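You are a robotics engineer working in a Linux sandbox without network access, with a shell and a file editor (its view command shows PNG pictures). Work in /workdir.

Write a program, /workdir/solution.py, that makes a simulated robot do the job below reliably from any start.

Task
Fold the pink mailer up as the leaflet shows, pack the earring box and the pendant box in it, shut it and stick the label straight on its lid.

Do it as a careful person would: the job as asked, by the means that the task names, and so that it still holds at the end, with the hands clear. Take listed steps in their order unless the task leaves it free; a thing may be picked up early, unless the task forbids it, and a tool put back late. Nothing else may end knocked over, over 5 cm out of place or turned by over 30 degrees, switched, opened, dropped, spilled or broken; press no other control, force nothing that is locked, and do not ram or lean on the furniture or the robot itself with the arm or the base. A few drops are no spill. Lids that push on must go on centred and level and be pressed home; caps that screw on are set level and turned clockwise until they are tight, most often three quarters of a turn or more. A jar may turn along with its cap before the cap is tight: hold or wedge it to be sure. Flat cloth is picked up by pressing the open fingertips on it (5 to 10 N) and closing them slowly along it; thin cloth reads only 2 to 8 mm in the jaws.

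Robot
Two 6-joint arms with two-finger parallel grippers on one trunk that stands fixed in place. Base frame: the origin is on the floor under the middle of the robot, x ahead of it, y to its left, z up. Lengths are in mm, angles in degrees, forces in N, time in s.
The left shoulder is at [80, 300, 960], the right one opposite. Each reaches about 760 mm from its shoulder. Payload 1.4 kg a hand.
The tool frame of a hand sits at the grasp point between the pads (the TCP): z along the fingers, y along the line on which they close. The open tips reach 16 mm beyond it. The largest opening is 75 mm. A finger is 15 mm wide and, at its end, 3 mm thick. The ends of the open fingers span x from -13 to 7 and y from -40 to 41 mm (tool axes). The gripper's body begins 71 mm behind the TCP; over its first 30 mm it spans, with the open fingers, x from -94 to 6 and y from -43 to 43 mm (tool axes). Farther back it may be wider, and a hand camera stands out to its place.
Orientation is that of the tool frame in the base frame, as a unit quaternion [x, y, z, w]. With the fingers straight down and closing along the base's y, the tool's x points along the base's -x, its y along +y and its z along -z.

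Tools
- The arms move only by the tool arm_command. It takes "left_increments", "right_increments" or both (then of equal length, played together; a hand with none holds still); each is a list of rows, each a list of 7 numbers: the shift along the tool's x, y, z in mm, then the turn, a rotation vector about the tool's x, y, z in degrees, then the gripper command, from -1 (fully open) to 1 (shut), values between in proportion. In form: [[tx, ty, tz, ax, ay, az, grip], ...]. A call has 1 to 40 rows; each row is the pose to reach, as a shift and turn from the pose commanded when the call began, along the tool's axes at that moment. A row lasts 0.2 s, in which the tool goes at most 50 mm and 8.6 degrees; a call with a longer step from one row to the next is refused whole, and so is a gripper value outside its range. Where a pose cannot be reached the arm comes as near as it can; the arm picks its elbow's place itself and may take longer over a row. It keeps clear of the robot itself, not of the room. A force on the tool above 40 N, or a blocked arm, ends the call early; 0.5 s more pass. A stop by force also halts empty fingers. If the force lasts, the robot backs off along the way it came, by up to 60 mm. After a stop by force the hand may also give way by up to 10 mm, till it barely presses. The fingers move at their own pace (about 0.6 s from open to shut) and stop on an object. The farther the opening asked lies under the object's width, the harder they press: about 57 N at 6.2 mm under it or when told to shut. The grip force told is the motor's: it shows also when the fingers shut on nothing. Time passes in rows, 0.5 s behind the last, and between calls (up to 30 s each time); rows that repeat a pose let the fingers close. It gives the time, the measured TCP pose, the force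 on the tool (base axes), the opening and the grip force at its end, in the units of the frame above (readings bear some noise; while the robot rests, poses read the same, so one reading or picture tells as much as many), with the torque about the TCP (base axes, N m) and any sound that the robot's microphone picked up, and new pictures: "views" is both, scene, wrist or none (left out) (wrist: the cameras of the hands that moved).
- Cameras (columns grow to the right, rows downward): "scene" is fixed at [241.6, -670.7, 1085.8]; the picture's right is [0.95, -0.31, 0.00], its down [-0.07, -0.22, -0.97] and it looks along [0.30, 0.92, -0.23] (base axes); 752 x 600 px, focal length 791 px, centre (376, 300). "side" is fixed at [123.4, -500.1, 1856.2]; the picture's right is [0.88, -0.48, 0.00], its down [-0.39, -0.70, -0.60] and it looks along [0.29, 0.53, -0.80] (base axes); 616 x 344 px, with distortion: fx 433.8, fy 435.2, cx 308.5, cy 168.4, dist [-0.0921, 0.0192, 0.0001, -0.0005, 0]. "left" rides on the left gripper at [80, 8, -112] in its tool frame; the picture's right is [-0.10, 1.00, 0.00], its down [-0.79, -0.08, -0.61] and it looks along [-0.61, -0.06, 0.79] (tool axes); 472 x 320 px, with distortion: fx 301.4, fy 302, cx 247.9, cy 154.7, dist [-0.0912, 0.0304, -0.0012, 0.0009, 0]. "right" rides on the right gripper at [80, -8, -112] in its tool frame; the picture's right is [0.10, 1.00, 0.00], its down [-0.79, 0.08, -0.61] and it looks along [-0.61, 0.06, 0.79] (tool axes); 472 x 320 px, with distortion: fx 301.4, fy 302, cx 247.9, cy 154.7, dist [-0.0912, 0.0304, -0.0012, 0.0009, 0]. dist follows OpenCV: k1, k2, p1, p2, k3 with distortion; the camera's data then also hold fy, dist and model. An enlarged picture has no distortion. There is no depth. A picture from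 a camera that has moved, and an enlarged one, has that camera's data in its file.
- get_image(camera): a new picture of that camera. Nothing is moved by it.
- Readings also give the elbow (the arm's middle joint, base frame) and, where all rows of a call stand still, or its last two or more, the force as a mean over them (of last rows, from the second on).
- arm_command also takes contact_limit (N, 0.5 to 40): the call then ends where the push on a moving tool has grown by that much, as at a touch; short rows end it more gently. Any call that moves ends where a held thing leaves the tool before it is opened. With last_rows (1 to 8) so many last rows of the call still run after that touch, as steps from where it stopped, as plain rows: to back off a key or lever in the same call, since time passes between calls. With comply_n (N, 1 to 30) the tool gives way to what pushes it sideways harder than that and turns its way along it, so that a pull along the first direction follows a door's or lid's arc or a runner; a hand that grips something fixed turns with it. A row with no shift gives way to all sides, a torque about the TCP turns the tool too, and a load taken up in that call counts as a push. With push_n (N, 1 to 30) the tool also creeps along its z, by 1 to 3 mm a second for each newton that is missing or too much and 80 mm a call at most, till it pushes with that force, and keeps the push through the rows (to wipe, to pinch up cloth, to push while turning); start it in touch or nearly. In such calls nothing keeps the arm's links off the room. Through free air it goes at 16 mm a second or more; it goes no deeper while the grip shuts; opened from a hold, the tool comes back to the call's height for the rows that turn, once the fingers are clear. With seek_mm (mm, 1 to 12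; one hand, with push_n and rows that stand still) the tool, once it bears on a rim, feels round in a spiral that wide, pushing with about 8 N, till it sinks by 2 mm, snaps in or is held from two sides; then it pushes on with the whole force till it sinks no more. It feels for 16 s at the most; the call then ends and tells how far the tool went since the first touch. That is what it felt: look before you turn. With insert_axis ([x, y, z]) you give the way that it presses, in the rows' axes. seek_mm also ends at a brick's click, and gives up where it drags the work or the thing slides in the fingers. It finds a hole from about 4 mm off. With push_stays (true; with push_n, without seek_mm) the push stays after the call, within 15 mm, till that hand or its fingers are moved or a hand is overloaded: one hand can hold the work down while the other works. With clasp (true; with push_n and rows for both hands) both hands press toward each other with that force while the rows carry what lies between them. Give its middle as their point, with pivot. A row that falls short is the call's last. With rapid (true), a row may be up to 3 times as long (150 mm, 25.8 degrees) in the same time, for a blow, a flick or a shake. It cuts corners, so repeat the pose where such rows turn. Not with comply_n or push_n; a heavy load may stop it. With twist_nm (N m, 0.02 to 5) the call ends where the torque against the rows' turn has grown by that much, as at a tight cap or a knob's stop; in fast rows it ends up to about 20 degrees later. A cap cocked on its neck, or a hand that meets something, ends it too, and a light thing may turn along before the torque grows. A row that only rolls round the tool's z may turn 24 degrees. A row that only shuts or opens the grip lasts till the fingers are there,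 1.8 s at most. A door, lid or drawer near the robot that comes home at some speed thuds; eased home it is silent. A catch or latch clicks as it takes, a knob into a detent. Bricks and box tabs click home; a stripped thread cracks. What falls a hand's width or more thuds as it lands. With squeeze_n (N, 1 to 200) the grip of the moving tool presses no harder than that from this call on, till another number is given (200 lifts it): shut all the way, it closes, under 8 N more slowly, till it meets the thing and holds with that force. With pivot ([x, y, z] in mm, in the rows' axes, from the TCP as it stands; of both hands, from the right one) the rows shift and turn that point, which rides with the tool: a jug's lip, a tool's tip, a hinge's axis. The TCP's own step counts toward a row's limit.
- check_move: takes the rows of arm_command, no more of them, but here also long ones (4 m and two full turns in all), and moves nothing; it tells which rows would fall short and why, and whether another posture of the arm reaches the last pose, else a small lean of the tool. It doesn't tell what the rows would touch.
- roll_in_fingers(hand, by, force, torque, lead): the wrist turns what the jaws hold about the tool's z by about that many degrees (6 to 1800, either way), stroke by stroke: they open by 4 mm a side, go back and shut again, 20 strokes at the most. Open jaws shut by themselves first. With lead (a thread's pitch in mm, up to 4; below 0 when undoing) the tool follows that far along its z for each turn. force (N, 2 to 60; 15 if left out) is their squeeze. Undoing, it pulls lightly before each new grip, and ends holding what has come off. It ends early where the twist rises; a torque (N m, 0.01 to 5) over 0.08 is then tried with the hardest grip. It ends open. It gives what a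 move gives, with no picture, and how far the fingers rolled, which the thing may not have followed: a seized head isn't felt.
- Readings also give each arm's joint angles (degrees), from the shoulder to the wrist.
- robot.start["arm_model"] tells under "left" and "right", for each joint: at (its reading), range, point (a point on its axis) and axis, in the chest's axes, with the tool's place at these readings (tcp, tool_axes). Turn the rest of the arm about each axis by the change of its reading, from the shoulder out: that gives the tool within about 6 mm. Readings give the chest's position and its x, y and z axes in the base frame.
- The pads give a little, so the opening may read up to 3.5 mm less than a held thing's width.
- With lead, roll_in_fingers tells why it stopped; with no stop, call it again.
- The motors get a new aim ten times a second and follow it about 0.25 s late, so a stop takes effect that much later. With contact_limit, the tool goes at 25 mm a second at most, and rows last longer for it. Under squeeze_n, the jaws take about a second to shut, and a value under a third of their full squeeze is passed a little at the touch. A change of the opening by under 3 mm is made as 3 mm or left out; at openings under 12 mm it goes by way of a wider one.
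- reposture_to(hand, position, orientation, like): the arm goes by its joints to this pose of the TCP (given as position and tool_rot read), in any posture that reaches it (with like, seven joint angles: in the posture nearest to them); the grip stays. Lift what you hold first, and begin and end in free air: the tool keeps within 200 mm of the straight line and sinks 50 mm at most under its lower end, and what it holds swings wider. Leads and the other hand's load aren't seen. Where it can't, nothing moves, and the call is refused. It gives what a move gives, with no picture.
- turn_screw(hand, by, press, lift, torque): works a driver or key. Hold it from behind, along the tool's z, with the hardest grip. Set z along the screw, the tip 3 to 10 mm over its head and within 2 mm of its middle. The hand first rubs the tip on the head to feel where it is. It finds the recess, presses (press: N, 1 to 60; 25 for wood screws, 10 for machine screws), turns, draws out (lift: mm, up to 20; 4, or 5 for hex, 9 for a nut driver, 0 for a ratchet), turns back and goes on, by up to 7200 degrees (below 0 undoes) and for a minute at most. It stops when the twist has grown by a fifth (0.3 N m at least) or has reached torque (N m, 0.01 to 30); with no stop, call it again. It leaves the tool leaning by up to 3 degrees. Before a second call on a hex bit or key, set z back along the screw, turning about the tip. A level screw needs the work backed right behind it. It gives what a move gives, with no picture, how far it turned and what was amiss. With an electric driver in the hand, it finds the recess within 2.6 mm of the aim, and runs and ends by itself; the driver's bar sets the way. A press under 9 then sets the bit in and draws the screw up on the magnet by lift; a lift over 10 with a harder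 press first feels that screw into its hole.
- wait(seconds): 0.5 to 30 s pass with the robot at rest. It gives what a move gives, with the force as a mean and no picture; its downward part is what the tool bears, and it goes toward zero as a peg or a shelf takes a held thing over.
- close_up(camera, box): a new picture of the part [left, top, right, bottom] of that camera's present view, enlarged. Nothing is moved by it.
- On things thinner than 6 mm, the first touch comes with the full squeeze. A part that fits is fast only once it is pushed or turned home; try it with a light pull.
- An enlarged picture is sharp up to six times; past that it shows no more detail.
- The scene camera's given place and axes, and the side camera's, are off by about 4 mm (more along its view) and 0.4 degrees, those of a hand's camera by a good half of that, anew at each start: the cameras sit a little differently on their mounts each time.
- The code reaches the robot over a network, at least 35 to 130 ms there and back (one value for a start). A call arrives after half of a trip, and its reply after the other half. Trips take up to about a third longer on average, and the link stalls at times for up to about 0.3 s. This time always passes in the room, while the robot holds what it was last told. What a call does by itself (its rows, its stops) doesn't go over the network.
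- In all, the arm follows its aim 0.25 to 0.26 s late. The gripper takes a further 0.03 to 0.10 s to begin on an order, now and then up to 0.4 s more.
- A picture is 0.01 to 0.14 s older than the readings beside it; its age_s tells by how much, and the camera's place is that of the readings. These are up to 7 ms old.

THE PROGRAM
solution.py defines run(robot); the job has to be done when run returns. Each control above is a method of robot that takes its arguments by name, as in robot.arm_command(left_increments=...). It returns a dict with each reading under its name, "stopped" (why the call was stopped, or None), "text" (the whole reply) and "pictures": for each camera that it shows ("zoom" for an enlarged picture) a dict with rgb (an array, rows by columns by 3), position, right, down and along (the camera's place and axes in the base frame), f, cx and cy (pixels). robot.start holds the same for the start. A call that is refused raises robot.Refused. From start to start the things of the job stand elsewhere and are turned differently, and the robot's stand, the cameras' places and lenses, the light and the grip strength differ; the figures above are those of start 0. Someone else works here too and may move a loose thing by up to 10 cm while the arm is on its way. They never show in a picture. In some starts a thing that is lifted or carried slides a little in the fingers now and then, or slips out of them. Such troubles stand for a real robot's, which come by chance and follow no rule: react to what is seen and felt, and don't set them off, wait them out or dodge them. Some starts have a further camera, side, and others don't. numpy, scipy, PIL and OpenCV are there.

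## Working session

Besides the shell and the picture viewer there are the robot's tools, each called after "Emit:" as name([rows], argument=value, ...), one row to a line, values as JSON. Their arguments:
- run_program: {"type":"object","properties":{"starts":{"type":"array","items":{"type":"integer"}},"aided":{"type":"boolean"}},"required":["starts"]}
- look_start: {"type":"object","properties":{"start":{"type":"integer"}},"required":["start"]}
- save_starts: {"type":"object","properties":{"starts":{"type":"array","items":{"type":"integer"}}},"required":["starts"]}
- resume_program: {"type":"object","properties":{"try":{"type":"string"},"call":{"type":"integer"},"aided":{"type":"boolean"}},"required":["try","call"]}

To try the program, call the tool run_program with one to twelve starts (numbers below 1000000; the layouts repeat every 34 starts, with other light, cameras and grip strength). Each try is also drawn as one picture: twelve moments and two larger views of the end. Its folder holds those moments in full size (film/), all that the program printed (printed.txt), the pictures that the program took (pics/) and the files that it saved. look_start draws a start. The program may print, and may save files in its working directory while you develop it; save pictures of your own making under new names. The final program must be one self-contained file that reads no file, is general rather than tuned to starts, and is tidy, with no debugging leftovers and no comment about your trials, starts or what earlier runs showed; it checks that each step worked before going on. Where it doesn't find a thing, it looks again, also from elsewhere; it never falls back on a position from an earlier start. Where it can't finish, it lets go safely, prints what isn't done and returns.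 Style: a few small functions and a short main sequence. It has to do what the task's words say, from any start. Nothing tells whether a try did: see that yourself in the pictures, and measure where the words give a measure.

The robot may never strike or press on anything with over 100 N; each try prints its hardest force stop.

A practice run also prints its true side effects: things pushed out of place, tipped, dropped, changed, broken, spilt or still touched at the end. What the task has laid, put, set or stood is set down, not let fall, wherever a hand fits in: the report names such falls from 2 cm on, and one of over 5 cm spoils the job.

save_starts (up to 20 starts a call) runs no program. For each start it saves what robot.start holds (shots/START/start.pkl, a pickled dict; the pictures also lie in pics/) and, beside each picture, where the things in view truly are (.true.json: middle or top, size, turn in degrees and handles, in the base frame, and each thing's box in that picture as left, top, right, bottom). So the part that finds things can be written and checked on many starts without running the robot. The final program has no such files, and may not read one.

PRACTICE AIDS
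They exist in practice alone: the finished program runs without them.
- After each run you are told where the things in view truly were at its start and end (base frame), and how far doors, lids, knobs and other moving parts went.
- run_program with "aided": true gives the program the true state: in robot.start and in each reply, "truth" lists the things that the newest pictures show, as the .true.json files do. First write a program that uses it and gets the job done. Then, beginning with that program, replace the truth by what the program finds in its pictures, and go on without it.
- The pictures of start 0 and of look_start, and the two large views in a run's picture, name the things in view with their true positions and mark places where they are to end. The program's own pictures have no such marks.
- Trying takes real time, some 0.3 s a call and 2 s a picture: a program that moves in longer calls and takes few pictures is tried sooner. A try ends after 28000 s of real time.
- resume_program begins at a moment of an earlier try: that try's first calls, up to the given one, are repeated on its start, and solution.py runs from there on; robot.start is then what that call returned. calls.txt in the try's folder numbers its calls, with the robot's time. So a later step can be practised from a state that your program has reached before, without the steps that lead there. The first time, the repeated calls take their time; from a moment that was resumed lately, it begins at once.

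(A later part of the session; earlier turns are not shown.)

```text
start 56: the program ran to its end; ended at 944 s after 375 calls; force stops 0; side effects: none; picture: runs/100_start56/film.png
truly, at the start (base frame, mm): pink mailer middle [457.0, 38.0, 741.0], turned -114.0 degrees; earring box middle [399.0, 332.0, 749.0], turned 50.0 degrees; pink mailer inside top [461.0, 36.0, 742.0], turned -114.0 degrees; pendant box middle [689.0, 155.0, 749.0], turned 10.0 degrees; label middle [646.0, -229.0, 802.0], turned -114.0 degrees; pink mailer left front ear middle [426.0, 161.0, 741.0], turned to -0.0 degrees (shut 90.0, open 0.0); pink mailer right front ear middle [345.0, -23.0, 741.0], turned to -0.0 degrees (shut 90.0, open 0.0); pink mailer front wall middle [384.0, 70.0, 741.0], turned to 0.0 degrees (shut 90.0, open 0.0); pink mailer right inner wall middle [388.0, -120.0, 741.0], turned to -0.0 degrees (shut 90.0, open 0.0); pink mailer right wall top middle [400.0, -92.0, 741.0], turned to -0.0 degrees (shut 90.0, open 0.0); pink mailer right outer wall middle [413.0, -63.0, 741.0], turned to -0.0 degrees (shut 90.0, open 0.0); pink mailer left outer wall middle [501.0, 138.0, 741.0], turned to -0.0 degrees (shut 90.0, open 0.0); pink mailer left wall top middle [514.0, 167.0, 741.0], turned to -0.0 degrees (shut 90.0, open 0.0); pink mailer left inner wall middle [526.0, 195.0, 741.0], turned to -0.0 degrees (shut 90.0, open 0.0); pink mailer right back ear middle [488.0, -86.0, 741.0], turned to 0.0 degrees (shut 90.0, open 0.0); pink mailer left back ear middle [569.0, 98.0, 741.0], turned to 0.0 degrees (shut 90.0, open 0.0)
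truly, at the end (base frame, mm): pink mailer middle [408.0, -11.0, 741.0], turned -95.0 degrees; pink mailer inside top [412.0, -11.0, 742.0], turned -95.0 degrees; pendant box middle [402.0, -39.0, 751.0], turned 83.0 degrees; label middle [412.0, -33.0, 798.0], turned -96.0 degrees; pink mailer right wall top middle [401.0, -89.0, 799.0], turned to 87.8 degrees (shut 90.0, open 0.0); pink mailer left wall top middle [416.0, 68.0, 799.0], turned to 88.6 degrees (shut 90.0, open 0.0); pink mailer right front ear middle [372.0, -86.0, 769.0], turned to 89.4 degrees (shut 90.0, open 0.0); pink mailer left front ear middle [387.0, 70.0, 769.0], turned to 89.4 degrees (shut 90.0, open 0.0); pink mailer right outer wall middle [401.0, -92.0, 770.0], turned to 89.5 degrees (shut 90.0, open 0.0); pink mailer right inner wall middle [401.0, -86.0, 771.0], turned to 91.5 degrees (shut 90.0, open 0.0); pink mailer right lid wing middle [402.0, -83.0, 775.0], turned to 90.8 degrees (shut 90.0, open 0.0); pink mailer left outer wall middle [416.0, 70.0, 770.0], turned to 89.5 degrees (shut 90.0, open 0.0); pink mailer left lid wing middle [415.0, 62.0, 775.0], turned to 89.0 degrees (shut 90.0, open 0.0); pink mailer left inner wall middle [416.0, 65.0, 771.0], turned to 90.7 degrees (shut 90.0, open 0.0); pink mailer right back ear middle [429.0, -92.0, 768.0], turned to 89.5 degrees (shut 90.0, open 0.0); pink mailer left back ear middle [444.0, 65.0, 768.0], turned to 89.5 degrees (shut 90.0, open 0.0)
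truly, parts that move: pink mailer left front ear turns from 90 (shut) to 0 (open) degrees: -0 at the start, -73.7 to 172.1 on the way, 89.4 at the end; pink mailer right front ear turns from 90 (shut) to 0 (open) degrees: -0 at the start, -73.7 to 172.1 on the way, 89.4 at the end; pink mailer front wall turns from 90 (shut) to 0 (open) degrees: 0 at the start, 0 to 162.3 on the way, 89.4 at the end; pink mailer right inner wall turns from 90 (shut) to 0 (open) degrees: -0 at the start, -0 to 105.1 on the way, 91.5 at the end; pink mailer right wall top turns from 90 (shut) to 0 (open) degrees: -0 at the start, -0 to 102.7 on the way, 87.8 at the end; pink mailer right outer wall turns from 90 (shut) to 0 (open) degrees: -0 at the start, -0.9 to 90.4 on the way, 89.5 at the end; pink mailer left outer wall turns from 90 (shut) to 0 (open) degrees: -0 at the start, -0 to 89.9 on the way, 89.5 at the end; pink mailer left wall top turns from 90 (shut) to 0 (open) degrees: -0 at the start, -0 to 101.5 on the way, 88.6 at the end
375 DONE
```

```bash
cd /workdir && python ns.py 100
```

```text
== 100_start35 47 calibrated 0.98 | 370 DONE
== 100_start37 47 calibrated 0.94 | 82 unreachable left [501. 51. 827.] [20. 70. 30. 72. 55. -39.] -2 | 83 astray: 17.3 | 85 astray: 9.8 | 156 err [-0.6 -2.5 0.2] | 298 err [-0.5 -2.7 0.1] | 376 DONE
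== 100_start38 47 calibrated 0.95 | 73 crease a back ear: the ear slipped off the fingertip | 116 SHORT right row 7 (row 7: the arm would meet the other arm; short by 4.0 mm and 0.0 de | 116 astray: 252.9
== 100_start39 47 calibrated 0.95 | 123 err [2.6 -0.6 0.2] | 137 err [2.5 0.1 -0.3] | 365 DONE
== 100_start40 47 calibrated 0.96 | 219 roll the other side wall: there is no room for it | 228 roll the other side wall: there is no room for it | 237 roll the other side wall: there is no room for it | 246 roll the other side wall: there is no room for it | 246 GAVE UP roll the other side wall
== 100_start42 47 calibrated 0.93 | 387 DONE
== 100_start44 47 calibrated 0.95 | 63 unreachable left [597. 279. 847.] [1. 65. 31. 68. 78. -37.] -2 | 373 DONE
== 100_start45 47 calibrated 0.96 | 216 roll the other side wall: there is no room for it | 225 roll the other side wall: there is no room for it | 234 roll the other side wall: there is no room for it | 243 roll the other side wall: there is no room for it | 243 GAVE UP roll the other side wall
== 100_start47 47 calibrated 0.95 | 258 astray: 8.2 | 341 stopped in row 1 (right hand): the force on the tool passed its limit at 52 N (the rea | 341 stick the label on: stopped in row 1 (right hand): the force on the tool passed its li | 347 astray: 9.8 | 356 stopped in row 1 (right hand): the force on the tool passed its limit at 52 N (the rea | 356 stick the label on: stopped in row 1 (right hand): the force on the tool passed its li | 410 stick the label on: the label is not clear to see | 464 stick the label on: the label is not clear to see | 464 GAVE UP stick the label on
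== 100_start56 47 calibrated 0.90 | 82 stand the front wall up: the left fingers stand 0.0 mm apart | 375 DONE
== 100_start58 47 calibrated 0.97 | 122 SHORT left row 28 (row 28: the arm would meet the robot's body; short by 6.0 mm and 0. | 133 astray: 9.1 | 414 DONE
== 100_start62 47 calibrated 0.96 | 246 pack the earring box: the left fingers stand 33.4 mm apart | 366 DONE
```

```bash
cd /workdir && cat src/a_arm.py
```

```text
import re
from contextlib import suppress
from copy import copy
from dataclasses import dataclass, field, replace
from functools import cached_property, partial
from itertools import product, takewhile

import cv2
import numpy as np
from scipy import ndimage, sparse
from scipy.optimize import least_squares
from scipy.sparse.csgraph import dijkstra
from scipy.spatial import cKDTree
from scipy.spatial.transform import Rotation

HANDS = ('left', 'right')
TABLE = 740.0
X, Y, Z = np.eye(3)
JOINTS = [0, 1, 3, 4, 5, 6]
STIFFNESS = np.array([80, 80, 80, 10, 10, 10.0])
STRAIGHT_ELBOW = 33
WRIST = np.array([-44.05, 0, -166.3])
SHOULDER, UPPER_ARM, FOREARM, WRIST_LINK, WRIST_MOTOR = 40.9 + 20j, 264, 245 + 60j, 74, 74 - 70j
LAG, LAG_BY_LOAD = np.array([0.35, -0.08, 0.43, 0.6, 0.56, 0.62]), np.array([0, 3.4, 1.45, 3.9, 5.5, 0])
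SAG, SAG_BY_LOAD = np.array([0.02, -0.19, 0.09, 0, 0.04, 0.05]), np.array([0, 1, 0.2, 0.6, 3.8, 0])
BACKLASH = np.array([0.19, 0.04, 0.02, 0.1, 0.1, 0.08])
DROOP = np.array([0, 1.2, 1, 4.3, 6, 2])
HAND_MIDDLE = np.array([-30, 0, -90])


class Mishap(Exception):
    """Something did not go as meant."""


def unit(v):
    v = np.asarray(v, float)
    return v / np.linalg.norm(v, axis=-1, keepdims=True)


def turn(axis, degrees):
    return cv2.Rodrigues(np.asarray(axis, float) * np.radians(degrees))[0]


def turn_of(R):
    return Rotation.from_matrix(R[:3, :3]).as_rotvec(degrees=True)


def pose(position=(0, 0, 0), R=np.eye(3)):
    T = np.eye(4)
    T[:3, :3], T[:3, 3] = R, position
    return T


def lying(x, y, yaw, height=0):
    return pose((x, y, TABLE + height), turn(Z, yaw))


def place_of(frame):
    return np.array([*frame[:2, 3], np.degrees(np.arctan2(frame[1, 0], frame[0, 0]))])


def nudge(change):
    return pose(change[:3], turn(change[3:], 1))


def own(frame, arm):
    """The frame with its first axis toward the arm's own side."""
    return frame @ np.diag([arm.side, 1, 1, 1])


def inverse(T):
    return pose(-T[:3, :3].T @ T[:3, 3], T[:3, :3].T)


def apply(T, points):
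    return np.asarray(points, float) @ T[:3, :3].T + T[:3, 3]


def shifted(T, shift):
    return pose(T[:3, 3] + shift, T[:3, :3])


def between(A, B, t):
    return pose(A[:3, 3] * (1 - t) + B[:3, 3] * t, A[:3, :3] @ turn(turn_of(inverse(A) @ B), t))


def apart(A, B):
    return np.linalg.norm(A[:3, 3] - B[:3, 3]), np.linalg.norm(turn_of(inverse(A) @ B))


def pointing(heading, pitch, roll=0):
    """Tool axes with the fingers raised by pitch from straight down toward heading."""
    return turn(Z, heading) @ turn(Y, -pitch) @ np.diag([-1.0, 1, -1]) @ turn(Z, roll)


@dataclass
class Way:
    """A waypoint: the point tip of the tool lies at point and pushes with push. speed is in mm a row, None for brisk."""
    point: np.ndarray
    R: np.ndarray
    opening: float
    tip: np.ndarray
    push: np.ndarray = field(default_factory=lambda: np.zeros(3))
    speed: float = None

    @property
    def tool(self):
        return pose(self.point - self.R @ self.tip, self.R)

    def backed(self, up, back=0):
        """The waypoint so far above this one and back along the fingers, with no push."""
        return replace(self, point=self.point + up * Z - back * self.R[:, 2], push=np.zeros(3), speed=None)

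    def above(self, height):
        return self.backed(max(0, TABLE + height - self.point[2]))

    def carried(self, motion, **changes):
        return replace(self, point=apply(motion, self.point), R=motion[:3, :3] @ self.R, **changes)


def way(frame, point, R, opening=0, finger=0, push=(0, 0, 0), speed=None):
    """A waypoint of a fingertip, given in a frame. In a mirrored frame it is the mirror image."""
    flip = np.sign(np.linalg.det(frame))
    return Way(apply(frame, point), frame[:3, :3] @ R @ np.diag([1, flip, 1]), opening,
               np.array([6.5, flip * finger * opening / 2, 16]), frame[:3, :3] @ push, speed)


class Arm:
    """One arm's kinematics, with the errors of its joints' zeros (offsets) and of its mounting (base)."""

    def __init__(self, name, start):
        model, chest = start['arm_model'][name], np.array(start['chest position'])
        self.name = name
        self.side = 1 if name == 'right' else -1
        self.zero = np.array(model['at'])[JOINTS]
        self.points = np.array(model['point'])[JOINTS] + chest
        self.axes = unit(np.array(model['axis'])[JOINTS])
        self.low, self.high = np.array(model['range'])[JOINTS].T
        self.low[2] = STRAIGHT_ELBOW
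        self.tool = pose(np.array(model['tcp']) + chest, Rotation.from_matrix(np.transpose(model['tool_axes'])).as_matrix())
        self.offsets, self.base = np.zeros(6), np.eye(4)
        self.read(start)
        self.aim, self.trend = self.joints, np.zeros(6)
        self.start_afresh(min(75.0, self.width))

    def read(self, reply):
        self.joints = np.array(reply[self.name + '_joint angles'])[JOINTS]
        self.width = reply[self.name + '_width']
        self.fell_short = any(key.startswith(self.name + ' hand out of reach') for key in reply)

    def start_afresh(self, opening):
        self.goal = self.links + self.offsets
        self.at = Way(self.pose[:3, 3], self.pose[:3, :3], opening, np.zeros(3))

    def load(self, joints):
        """The lever of the hand's weight about each joint, in metres."""
        T, points, axes = self.chain(joints)
        return -np.cross(axes, apply(T, HAND_MIDDLE) - points)[:, 2] / 1000

    @property
    def links(self):
        """The joint angles as read, with what the gears give."""
        return self.joints + DROOP * self.load(self.joints) + BACKLASH * np.tanh(5 * (self.joints - self.aim))

    @property
    def pose(self):
        return self.forward(self.links + self.offsets)

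    @property
    def fingertip(self):
        return apply(self.pose, self.at.tip)

    @property
    def miss(self):
        return np.linalg.norm(self.fingertip - self.at.point)

    def chain(self, joints):
        R, t, points, axes = self.base[:3, :3], self.base[:3, 3], np.empty((6, 3)), np.empty((6, 3))
        for i, angle in enumerate(joints - self.zero):
            points[i], axes[i] = R @ self.points[i] + t, R @ self.axes[i]
            R = R @ turn(self.axes[i], angle)
            t = points[i] - R @ self.points[i]
        return pose(t, R) @ self.tool, points, axes

    def forward(self, joints):
        return self.chain(joints)[0]

    def solve(self, tools):
        """The true joint angles for tool poses, and how many degrees they keep from their limits."""
        tools = inverse(self.base) @ tools
        x, y, z = np.moveaxis(tools[..., :3, :] @ (*WRIST, 1) - self.points[0], -1, 0)
        heading = np.arctan2(y, x)
        level = np.moveaxis(tools[..., 0, :3] + 1j * tools[..., 1, :3], -1, 0) * np.exp(-1j * heading)
        pitch = np.arctan2(-level[2].real, -tools[..., 2, 2])
        side, roll = -np.arcsin(level[2].imag), np.arctan2(level[0].imag, level[1].imag)
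        span = z + 1j * np.hypot(x, y) - SHOULDER + WRIST_LINK * np.exp(1j * pitch)
        bend = np.arccos(np.clip((abs(span) ** 2 - UPPER_ARM ** 2 - abs(FOREARM) ** 2) / (2 * UPPER_ARM * abs(FOREARM)), -1, 1))
        shoulder = np.angle(span / (UPPER_ARM + abs(FOREARM) * np.exp(1j * bend)))
        elbow = bend + np.angle(FOREARM)
        joints = np.degrees(np.stack([self.side * heading, shoulder, elbow, pitch - shoulder - elbow + np.pi,
                                      self.side * side + np.pi / 2, self.side * roll], -1))
        return joints, np.minimum(joints - self.offsets - self.low, self.high + self.offsets - joints).min(-1)

    def forearm(self, joints):
        """Points from the elbow to the wrist's motor."""
        heading, shoulder, elbow, wrist = np.exp(1j * np.radians(np.moveaxis(joints[..., None, :4] * (self.side, 1, 1, 1), -1, 0)))
        beyond = FOREARM.conjugate() * np.array([0.4, 0.6, 0.8, 1, 1]) + wrist * WRIST_MOTOR * np.array([0, 0, 0, 0, 1])
        span = SHOULDER + shoulder * (UPPER_ARM + elbow * beyond)
        return apply(self.base, self.points[0] + np.stack([span.imag * heading.real, span.imag * heading.imag, span.real], -1))

    def rows(self, start, end):
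        """The rows between two waypoints. The tip goes straight and the hand turns as the joints would."""
        first, last = self.solve(np.array([start.tool, end.tool]))[0]
        size = max(np.linalg.norm(end.point - apply(start.tool, end.tip)), 0.5 * abs(end.opening - start.opening))
        least = max(apart(start.tool, end.tool)[1] / 4.5, abs(last - first).max() / 8, np.linalg.norm(end.push - start.push) / 2.5)
        if end.speed:
            shares = np.linspace(0, 1, int(max(size / end.speed, least)) + 2)
        else:
            shares = 0.5 - 0.5 * np.cos(np.linspace(0, np.pi, int(max(0.9 * np.sqrt(size), size / 23, least)) + 2))
        return [Way(start.point + t * (end.point - start.point), self.forward(first + t * (last - first))[:3, :3],
                    start.opening + t * (end.opening - start.opening), start.tip + t * (end.tip - start.tip),
                    start.push + t * (end.push - start.push)) for t in shares[1:-1]] + [end]

    def aim_for(self, joints, row):
        """The joint command that takes the soft, sticky arm to the true angles joints with the row's push."""
        self.trend = np.clip(self.trend + (joints - self.goal) / 0.1, -1, 1)
        self.goal, self.at = joints, row
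        T, points, axes = self.chain(joints)
        give = np.degrees(np.cross(axes, apply(T, row.tip) - points) @ row.push / 1000 / STIFFNESS)
        give /= max(1, *np.divide(apart(T, self.forward(joints + give)), (70, 13)))
        load = self.load(joints)
        aim = joints - self.offsets - SAG - (DROOP + SAG_BY_LOAD) * load + (BACKLASH + LAG + LAG_BY_LOAD * abs(load)) * self.trend + give
        return np.r_[np.clip(aim, self.low + 0.5, self.high - 0.5), row.opening]

    def follow(self, ways):
        for end in ways:
            for row in self.rows(self.at, end):
                unreachable(self, row, *self.solve(row.tool))
                yield self.aim_for(self.solve(row.tool)[0], row)


class Body:
    def __init__(self, robot):
        self.robot = robot
        self.left, self.right = self.arms = [Arm(hand, robot.start) for hand in HANDS]
        self.clicks = 0

    def hear(self, reply):
        for arm in self.arms:
            arm.read(reply)
        self.clicks += 'click' in reply.get('heard', '')
        return reply['stopped']

    def send(self, aims, **options):
        """Plays rows of joint commands and openings, by arm."""
        rows = {arm: [np.r_[arm.aim, aims[arm][0][6]]] for arm in aims}
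        for k in range(max(map(len, aims.values()))):
            ends = {arm: (rows[arm][-1], aim[min(k, len(aim) - 1)]) for arm, aim in aims.items()}
            size = max(max(np.divide(apart(arm.forward(a[:6]), arm.forward(b[:6])), (44, 7.6))) for arm, (a, b) in ends.items())
            for arm in aims:
                rows[arm] += list(np.linspace(*ends[arm], int(size) + 2)[1:])
        for first in range(1, max(map(len, rows.values())), 40):
            call = {}
            for arm in aims:
                part, back = rows[arm][first:first + 40], inverse(arm.forward(arm.aim))
                steps = [(back @ arm.forward(row[:6]), np.clip(1 - row[6] / 37.5, -1, 1)) for row in part]
                call[arm.name + '_increments'] = [np.r_[T[:3, 3], turn_of(T), grip].tolist() for T, grip in steps]
                arm.aim = part[-1][:6]
            if stop := self.hear(self.robot.arm_command(**call, **options)):
                return self.after_stop(stop, {arm: rows[arm][first:] for arm in aims}, options)
        for arm in aims:
            if arm.fell_short and arm.miss > 12:
                arm.aim = arm.aim + arm.links + arm.offsets - arm.goal

    def after_stop(self, stop, rows, options):
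        """Card that flicks off a finger ends a call just as a lost load does. The move goes on; the fingers' width tells which it was."""
        note(stop)
        rest = {arm: [np.r_[arm.aim, arm.at.opening]] for arm in self.arms}
        for arm in self.arms:
            arm.aim = arm.joints
        if slip := re.search(r'row (\d+).*held thing', stop):
            return self.send({**rest, **{arm: rows[arm][int(slip[1]) - 1:] for arm in rows}}, **options)
        for arm in self.arms:
            arm.trend = np.zeros(6)
            arm.start_afresh(arm.at.opening)
        raise Mishap(stop)

    def go(self, arm, *ways, **options):
        self.send({arm: list(arm.follow(ways))}, **options)

    def together(self, frame, point, R):
        """Both arms at once, to mirrored waypoints."""
        self.send({arm: list(arm.follow([way(own(frame, arm), point, R)])) for arm in self.arms})

    def hop(self, arm, end, height=110):
        """Over everything to a waypoint."""
        self.go(arm, replace(arm.at, push=np.zeros(3)), arm.at.above(height), end.above(height), end)

    def park(self, arm, mailer):
        """To the place beside the mailer from where the hand's camera sees all of it."""
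        frame = lying(*np.clip(mailer[:2, 3], (390, -90), (500, 110)), -90)
        self.hop(arm, way(own(frame, arm), (240, -80, 150), pointing(122, 38)))
        if arm.miss > 8:
            self.restate_aim(arm)

    def restate_aim(self, arm):
        """Rows count from the last command, which is unknown once a row has fallen short."""
        note(f'astray: {arm.miss:.1f}')
        aim = inverse(arm.base) @ arm.forward(arm.aim)
        with suppress(self.robot.Refused):
            self.hear(self.robot.reposture_to(hand=arm.name, position=aim[:3, 3].tolist(), like=np.insert(arm.aim, 2, 0).tolist(),
                                              orientation=Rotation.from_matrix(aim[:3, :3]).as_quat().tolist()))
        note(f'now {arm.miss:.1f}')

    def wait(self, seconds):
        self.hear(self.robot.wait(seconds=seconds))

    def feel(self, arm, thinnest, thickest):
        if not thinnest <= arm.width <= thickest:
            raise Mishap(f'the {arm.name} fingers stand {arm.width} mm apart')

    def expect(self, arm, tolerance, otherwise):
        if arm.miss > tolerance:
            raise Mishap(otherwise)

    def pair(self, side):
        """The arm of a side and the other one."""
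        return self.arms[::-side]
```

```bash
cd /workdir && cat src/c_fold.py
```

```text
INNER = 1
FLIP = np.diag([1, -1, 1, 1])
LABEL_PLACE = pose((22, 0, 58))
CARD_WIDTHS, BOX_WIDTHS = (0.3, 9), (43, 53)


def ahead(pitch, lean=0):
    return turn(Y, lean) @ pointing(90, pitch)


def spoke(angle):
    return np.array([np.cos(np.radians(angle)), 0, np.sin(np.radians(angle))])


def press(body, arm, frame, u, v, R, force):
    body.hop(arm, way(frame, (u, v, 12), R))
    body.go(arm, way(frame, (u, v, 1), R, speed=2.5), way(frame, (u, v, 1), R, push=-force * Z, speed=3))


def pinch(body, arm, grip, up=45, back=25):
    """Takes a standing wall between the fingers and shuts them on it."""
    body.hop(arm, grip.backed(up, back))
    body.go(arm, grip, *[replace(grip, opening=0, speed=4)] * 4)
    body.feel(arm, *CARD_WIDTHS)


def let_go(body, arm, up=55, back=25, opening=32):
    body.go(arm, arm.at.backed(0), *[replace(arm.at.backed(0), opening=opening, speed=4)] * 2)
    body.go(arm, arm.at.backed(up, back), squeeze_n=200)


def pry(body, arm, hinge, radius, pitch):
    """Lifts a flat flap by the friction of a fingertip on its edge and gets under it. The flap lies along the first axis of hinge."""
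    R = ahead(pitch, -12)
    body.hop(arm, way(hinge, (radius + 10, 0, 10), R))
    body.go(arm, way(hinge, (radius + 9, 0, 2), R, speed=3), way(hinge, (radius + 8, 0, -1), R, push=-3 * Z, speed=2.5),
            *[way(hinge, (radius - 2, 0, -1), R, push=(-5.5, 0, -3), speed=2)] * 2)
    body.note('edge', hinge, arm)
    body.go(arm, way(hinge, (radius - 2, 0, -1), R, push=(-3.5, 0, -3), speed=2),
            *(way(hinge, radius * spoke(a), ahead(pitch, min(-12, -4 - 0.65 * a)), push=-3.5 * spoke(a) + (a > 3) * spoke(a + 90), speed=3)
              for a in range(3, 40, 9)))
    body.note('pried', hinge, arm)
    body.expect(arm, 19, 'the ear slipped off the fingertip')
    body.go(arm, way(hinge, (radius + 18) * spoke(33), R, speed=6))
    R = ahead(pitch, 2)
    body.go(arm, way(hinge, (radius + 22) * spoke(25), R), way(hinge, (radius + 14, 0, 8), R),
            way(hinge, (radius + 11, 0, 2), R, speed=2.5), way(hinge, (radius - 2, 0, 2), R, push=-2.5 * X, speed=3))


def slip_under(body, arm, helper, hinge, under, width=162, angle=8, force=3, hold=5):
    """Gets a finger under a flat flap: the other hand rocks the mailer up about its edge, width behind the hinge, and down again."""
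    edge, held = hinge @ pose(-width * X), helper.at
    body.hop(arm, under.carried(pose(30 * hinge[:3, 0]), speed=None))
    body.go(helper, held.carried(edge @ pose(R=turn(Y, -angle)) @ inverse(edge), push=-force * Z, speed=3))
    body.go(arm, under)
    body.go(helper, replace(held, push=-hold * Z, speed=3))
    body.note('under', hinge, arm)


def crease(body, arm, hinge, radius, pitch, seconds, effort, lean=0):
    """From under a flap, turns it right over and presses it flat, so that it springs back to upright. A finger that lags pushes harder."""
    extra = 0.5
    for angles in np.split(np.linspace(20, 160, 13), (5, 8, 10)):
        body.go(arm, *(way(hinge, radius * spoke(a) - 10 * spoke(max(a, 90)), ahead(pitch, max(lean, a / 8)), speed=4 + a / 40,
                           push=-np.clip(5 - a / 15, 0, 2.5) * spoke(a) + (extra + effort * a / 160) * spoke(a + 90)) for a in angles))
        extra += max(0, (arm.at.point - arm.fingertip) @ hinge[:3, :3] @ spoke(angles[-1] + 90) - 4) / 10
        body.note('arc %.0f %.1f' % (angles[-1], extra), hinge, arm)
    R = ahead(pitch, 20)
    body.go(arm, way(hinge, (14 - radius, 0, 4), R, push=-6 * Z, speed=3))
    body.note('flat', hinge, arm)
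    body.expect(arm, 23, 'the flap did not go over')
    body.wait(seconds)
    body.go(arm, *(way(hinge, (radius - 8) * spoke(a), R, speed=8) for a in (150, 120, 90)), way(hinge, (radius + 10) * spoke(65), R, speed=8))


def pinch_fold(body, arm, hinge, start, pitch):
    """Leads a flap round its upright hinge with one finger and pinches it flat. It turns from the first axis to the second."""
    def at(x, y, opening, speed=8):
        return way(hinge, (x, y, 0), pointing(180, pitch), opening, finger=-1, speed=speed)
    body.hop(arm, at(*start, 0, None))
    body.go(arm, at(32, -21, 0), at(35, 6, 20), at(22, 26, 40), at(2, 33, 46), at(-16, 29, 40))
    body.go(arm, at(-24, 15, 22), *[at(-26, 0, 0)] * 3)
    body.note('flat %.1f' % arm.width)
    body.go(arm, at(-22, 21, 26), at(-3, 31, 42), at(22, 26, 50))
    body.go(arm, arm.at.above(110))


def on_back_ear(frame, angle, point, R, opening, **more):
    """A grip on a back ear, with the back wall at an angle."""
    return way(frame, np.array([77.5, 51, 1]) + turn(X, angle) @ (0, *point), R, opening, **more)


def on_front_wall(frame):
    return way(frame, (50, -50, 40), pointing(180, 45), 34)


def on_side_wall(frame, pitch=45):
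    return way(frame, (78.4, 25 * np.tan(np.radians(pitch)) - 50, 33), ahead(pitch), 36)


def crease_back_ear(body, mailer, side, pitch, across, facing, heading, v, slant):
    arm, helper = body.pair(side)
    frame = own(mailer, arm) @ np.diag([across, 1, 1, 1])
    hinge = frame @ pose((78.4, 70, 0)) @ np.diag([1, facing, 1, 1])
    press(body, helper, frame, -50, v, pointing(heading, slant), 15)
    pry(body, arm, hinge, 47.1, pitch)
    crease(body, arm, hinge, 47.1, max(pitch, 30), 0.5, 0.7)
    body.park(arm, mailer)
    return {('back ear', side * across): 90}


def crease_other_back_ear(body, mailer, side):
    arm, helper = body.pair(side)
    hinge = own(mailer, arm) @ pose((78.4, 74, 0))
    pinch(body, helper, on_front_wall(own(mailer, helper)))
    slip_under(body, arm, helper, hinge, way(hinge, (38, 0, 6), ahead(35, 15), speed=6))
    crease(body, arm, hinge, 47.1, 35, 0.5, 0.7)
    body.park(arm, mailer)
    let_go(body, helper)
    return {('back ear', side): 90}


def crease_front_wall(body, mailer, side, pitch):
    """The other hand holds the standing back ear so low and so far forward that its fingertips also keep the floor down."""
    arm, helper = body.pair(side)
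    hinge = own(mailer, arm) @ pose((30, -51, 0), turn(Z, -90)) @ FLIP
    grip = way(own(mailer, helper), (77.5, 38 + pitch / 4.5, 1), ahead(pitch), 26, push=-3 * Z, speed=2.5)
    body.hop(helper, grip.backed(10))
    body.go(helper, grip, *[replace(grip, opening=0)] * 4)
    body.note('held %.1f' % helper.width, own(mailer, helper), helper)
    body.feel(helper, *CARD_WIDTHS)
    slip_under(body, arm, helper, hinge, way(hinge, (46, 0, 7), ahead(32, 24), speed=6), 314, 7, 0, 11)
    crease(body, arm, hinge, 57.3, 32, 4, 2.4, 22)
    body.park(arm, mailer)
    let_go(body, helper)
    return {'front': 92, ('front ear', 1): -40, ('front ear', -1): -40}


def fold_front_ear(body, mailer, side):
    arm, helper = body.pair(side)
    pinch(body, helper, on_front_wall(own(mailer, helper)))
    pinch_fold(body, arm, own(mailer, arm) @ pose((78.4, -51, 25)), (14, -44), 45)
    let_go(body, helper)
    return {('front ear', side): 90}


def raise_back_wall(body, mailer, side):
    """Turns the back wall up by one ear and then the other, and locks it with a side wall."""
    first, second = body.pair(side)
    for arm, point, angles, pitch in ((first, (25, 14), (0, 46), 12), (second, (20, 24), (46, 92), -34)):
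        frame = own(mailer, arm)
        pinch(body, arm, on_back_ear(frame, angles[0], point, ahead(pitch + angles[0]), 34))
        if arm is second:
            let_go(body, first)
            body.park(first, mailer)
        body.go(arm, *(on_back_ear(frame, a, point, ahead(pitch + a), 0, speed=5) for a in np.linspace(*angles, 5)[1:]))
    body.go(second, on_back_ear(frame, 86, point, ahead(pitch + 86), 0, speed=5))
    body.note('back up')
    return {'back': 88, **roll_side_wall(body, mailer, side)}


def roll_other_wall(body, mailer, side):
    helper = body.pair(side)[1]
    pinch(body, helper, on_side_wall(own(mailer, helper), 40))
    return roll_side_wall(body, mailer, side)


def roll_side_wall(body, mailer, side):
    """With the mailer in the other hand, lifts a side wall, rolls it over the ears and seats its tab."""
    arm, helper = body.pair(side)
    hinge = own(mailer, arm) @ pose(80.8 * X)

    def at(u, z, lean, opening, speed=6, **more):
        return way(hinge, (u, -8, z), ahead(30, lean), opening, INNER, speed=speed, **more)
    slip_under(body, arm, helper, hinge, at(111, 8, 22, 0))
    body.go(arm, at(108, 24, 22, 0), at(98, 45, 22, 0), at(84, 67, 22, 0), at(62, 86, 22, 0), at(35, 92, 22, 10), at(13, 89, 22, 25),
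            at(-26, 83, 22, 52), at(-43, 62, 20, 55), at(-39, 38, 15, 46))
    body.note('roll')
    body.go(helper, helper.at.backed(0))
    body.go(arm, at(-33, 22, 13, 40), at(-24, 12, 10, 30, 4), at(-24, 12, 10, 30))
    clicks = body.clicks
    for _ in range(3):
        body.go(arm, at(-6, 14, 4, 9, 3), *[at(-2.4, 14, 4, 0)] * 4)
        body.note('pinched %.1f' % arm.width)
        body.go(arm, *[at(-2.4, 14, 4, 0)] * 3, at(-2.4, 8, 4, 0, 1, push=-6 * Z), squeeze_n=2)
        body.go(arm, *[at(-2.4, 8, 4, 0)] * 3, squeeze_n=200)
        body.note('seated %.1f' % arm.width)
        body.go(arm, *[at(-22, 12, 10, 30, 4)] * 3)
        if body.clicks > clicks:
            break
    body.go(arm, at(-22, 70, 10, 32))
    body.park(arm, mailer)
    let_go(body, helper)
    return {('wall', side): 90}


def lid_frame(mailer, angle=0):
    """The lid's hinge, with the third axis along the lid and the second out of its outer face."""
    return mailer @ pose((0, 52, 59), turn(X, angle))


def tuck_frame(mailer, lid, angle):
    return lid_frame(mailer, lid) @ pose(99.6 * Z, turn(X, angle))


def fold_wing(body, mailer, side):
    arm, helper = body.pair(side)
    hinge = lid_frame(own(mailer, arm)) @ pose((72.5, 0, 62)) @ FLIP
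    body.hop(arm, way(hinge, (90, -25, 0), pointing(180, 55)))
    pinch(body, helper, way(lid_frame(own(mailer, helper)), (42, 0, 83), pointing(180, 53), 60), 5, 95)
    pinch_fold(body, arm, hinge, (70, -25), 55)
    let_go(body, helper, 5, 95)
    return {('wing', side): 90, 'lid': 0}


def bend_tuck(body, mailer, side):
    """Creases the tuck flap and the lid only so far that both keep their spring."""
    arm, helper = body.pair(side)

    def at(lid, angle, back=0, down=0, opening=0):
        grip = way(tuck_frame(own(mailer, arm), lid, angle), (48, 0, 30), pointing(180, 50), opening, speed=5)
        return replace(grip, push=mailer[:3, :3] @ (0, back, -down))
    body.hop(arm, at(-3, 0, opening=60).backed(5, 60))
    pinch(body, helper, on_front_wall(own(mailer, helper)))
    body.go(helper, replace(helper.at, push=-7 * Z))
    pinch(body, arm, at(-3, 0, opening=60), 5, 60)
    body.go(arm, at(-20, 20, 3.4, 1), at(-32, 55, 3.4, 2), at(-42, 102, 3.3, 3))
    body.note('tuck bent')
    body.go(arm, at(-20, 70, 0.5, 0.5), at(-3, 62, -1), at(14, 54, -1.2), at(-4, 58))
    let_go(body, arm, 0, 50, 24)
    body.park(arm, mailer)
    let_go(body, helper, 30, 50)
    return {'tuck': 50, 'lid': 0}


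def shut_lid(body, mailer, side):
    """Shuts the lid with the fingers astride its front crease: one bends the tuck flap, the other leads the lid.

    The other hand first bars the way of a wing, so that the lid cannot run ahead of the flap, and then keeps the mailer from sliding."""
    arm, helper = body.pair(side)

    def astride(front, rear, force, speed=4):
        lean = np.degrees(np.arctan2(*np.subtract(rear, front)[:0:-1]))
        return way(own(mailer, arm), front, turn(X, lean) @ pointing(180, 54), np.linalg.norm(np.subtract(rear, front)), 1, -force * Z, speed)

    def at(lid, angle, on_tuck, on_lid, clear=0, force=3.3, speed=4):
        return astride(apply(tuck_frame(pose(), lid, angle), (0, 1, on_tuck)), apply(lid_frame(pose(), lid), (0, 1 + clear, on_lid)), force, speed)
    bar = way(lid_frame(own(mailer, helper), 22), (52, -58, 42), pointing(180, 54))
    body.hop(helper, bar.backed(0, 50))
    body.go(helper, bar)
    body.hop(arm, at(-9, 50, 44, 116, 19, 0, None), 205)
    for stage in ((6, 60, 42, 96, 14, 0.8), (16, 76, 39, 82, 8, 1.2), (20, 96, 37, 72, 6, 2.3), (23, 109, 37, 64, 3, 2.8)):
        body.go(arm, at(*stage))
        body.note(stage[:2], tuck_truth(arm), arm)
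    hold = way(own(mailer, helper), (55, -51, 43), pointing(180, 54), 26)
    body.go(helper, hold.backed(28), hold, *[replace(hold, opening=0, push=-2 * Z, speed=7)] * 2)
    body.note('held %.1f' % helper.width)
    for stage in ((38, 111, 35, 59), (49, 114, 33, 57)):
        body.go(arm, at(*stage))
        body.note(stage[:2], tuck_truth(arm), arm)
    let_go(body, helper, 10, 80, 14)
    body.go(arm, at(58, 115, 32, 56), at(72, 114, 26, 54))
    body.note((72, 114), tuck_truth(arm), arm)
    body.go(arm, astride((0, -68, 72), (0, -6, 68), 4, 3))
    body.note('tucked')
    body.go(arm, astride((0, -66, 72), (0, -12, 59), 4), astride((0, -45, 63), (0, -30, 59), 5))
    body.note('shut')
    body.go(arm, arm.at.backed(0), replace(arm.at.backed(12), speed=4))
    let_go(body, arm, 10, 100, 70)
    return {'lid': 93, 'tuck': 85}


def on_box(frame, height, R, opening, **more):
    return way(frame, (0, 2, height + abs(R[2, 1]) * max(opening, 48) / 2), R, opening, **more)


def pick_box(body, frame, R):
    body.hop(body.left, on_box(frame, 35, R, 75), 80)
    body.go(body.left, on_box(frame, 8, R, 75, speed=5), on_box(frame, 3, R, 75, speed=2.5, push=-2 * Z), *[on_box(frame, 3, R, 0, speed=8, push=-Z)] * 3, squeeze_n=25)
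    body.note('gripped', frame, body.left)
    body.feel(body.left, *BOX_WIDTHS)
    body.go(body.left, on_box(frame, 42, R, 0, speed=8))
    body.note('box %.1f' % body.left.width)
    body.feel(body.left, *BOX_WIDTHS)


def set_box_down(body, frame, R):
    body.go(body.left, on_box(frame, 42, R, 0, speed=8))
    body.note('box %.1f' % body.left.width)
    body.feel(body.left, *BOX_WIDTHS)
    body.go(body.left, on_box(frame, 4, R, 0, speed=2.5, push=-2 * Z), *[on_box(frame, 4, R, 58, speed=20)] * 4)
    body.go(body.left, body.left.at.above(80), squeeze_n=200)


PACKING = ahead(33)


def put_box_in(body, mailer, side):
    place, R = pose((33 * side, 3, 4), turn(Y, -9 * side)), PACKING
    body.hop(body.left, on_box(mailer @ pose((-170, -15, 0)) @ place, 85, R, 0), 85)
    body.go(body.left, on_box(mailer @ pose((0, -12, 0)) @ place, 85, R, 0), on_box(mailer @ place, 70, R, 0))
    set_box_down(body, mailer @ place, R)


def on_label(frame, grip, v, z, pitch, opening, **more):
    """The fingers lie in the label's plane with the axes grip, and are then tipped down to a pitch."""
    return way(frame, (9.5 * grip[0, 0], v, z), turn(X, pitch - 90) @ grip, opening, **more)


def peel_label(body, label, grip, pitch):
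    arm = body.right
    body.hop(arm, on_label(label, grip, -56, 4, pitch, 28), 100)
    body.go(arm, on_label(label, grip, -25, 1, pitch, 28, speed=5))
    body.go(arm, *[on_label(label, grip, -25, 1, pitch, 0, speed=20)] * 5)
    body.go(arm, on_label(label, grip, -22, 20, pitch, 0, speed=3), on_label(label, grip, -12, 70, pitch, 0, speed=5))
    body.note('peeled %.1f' % arm.width)


def stick_label(body, mailer, grip):
    """Lays the label on the lid from its far end, and holds it there with the other hand while the fingers draw out."""
    arm, helper, place = body.right, body.left, mailer @ LABEL_PLACE
    body.hop(arm, on_label(place, grip, -11, 80, 50, 0), 137)
    body.go(arm, on_label(place, grip, -6, 51, 50, 0), on_label(place, grip, -6, 44, 50, 0, speed=2))
    body.go(arm, *(on_label(place, grip, 39 - 63 * spoke(a)[0], 62 * spoke(a)[2], 50 + (45 - a) / 8, 0, speed=3) for a in (35, 25, 15, 5)))
    for v in (30, 12):
        press(body, helper, place, 0, v, pointing(-10, 62), 10)
    body.go(arm, *[on_label(place, grip, -21, 8, 50, 12, speed=4)] * 3)
    body.go(arm, *(on_label(place, grip, v, z, 35, 12, speed=2) for v, z in ((-31, 9), (-65, 9), (-69, 30))))
    body.park(helper, mailer)
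    press(body, arm, place, 0, -30, pointing(110, 25), 6)
```

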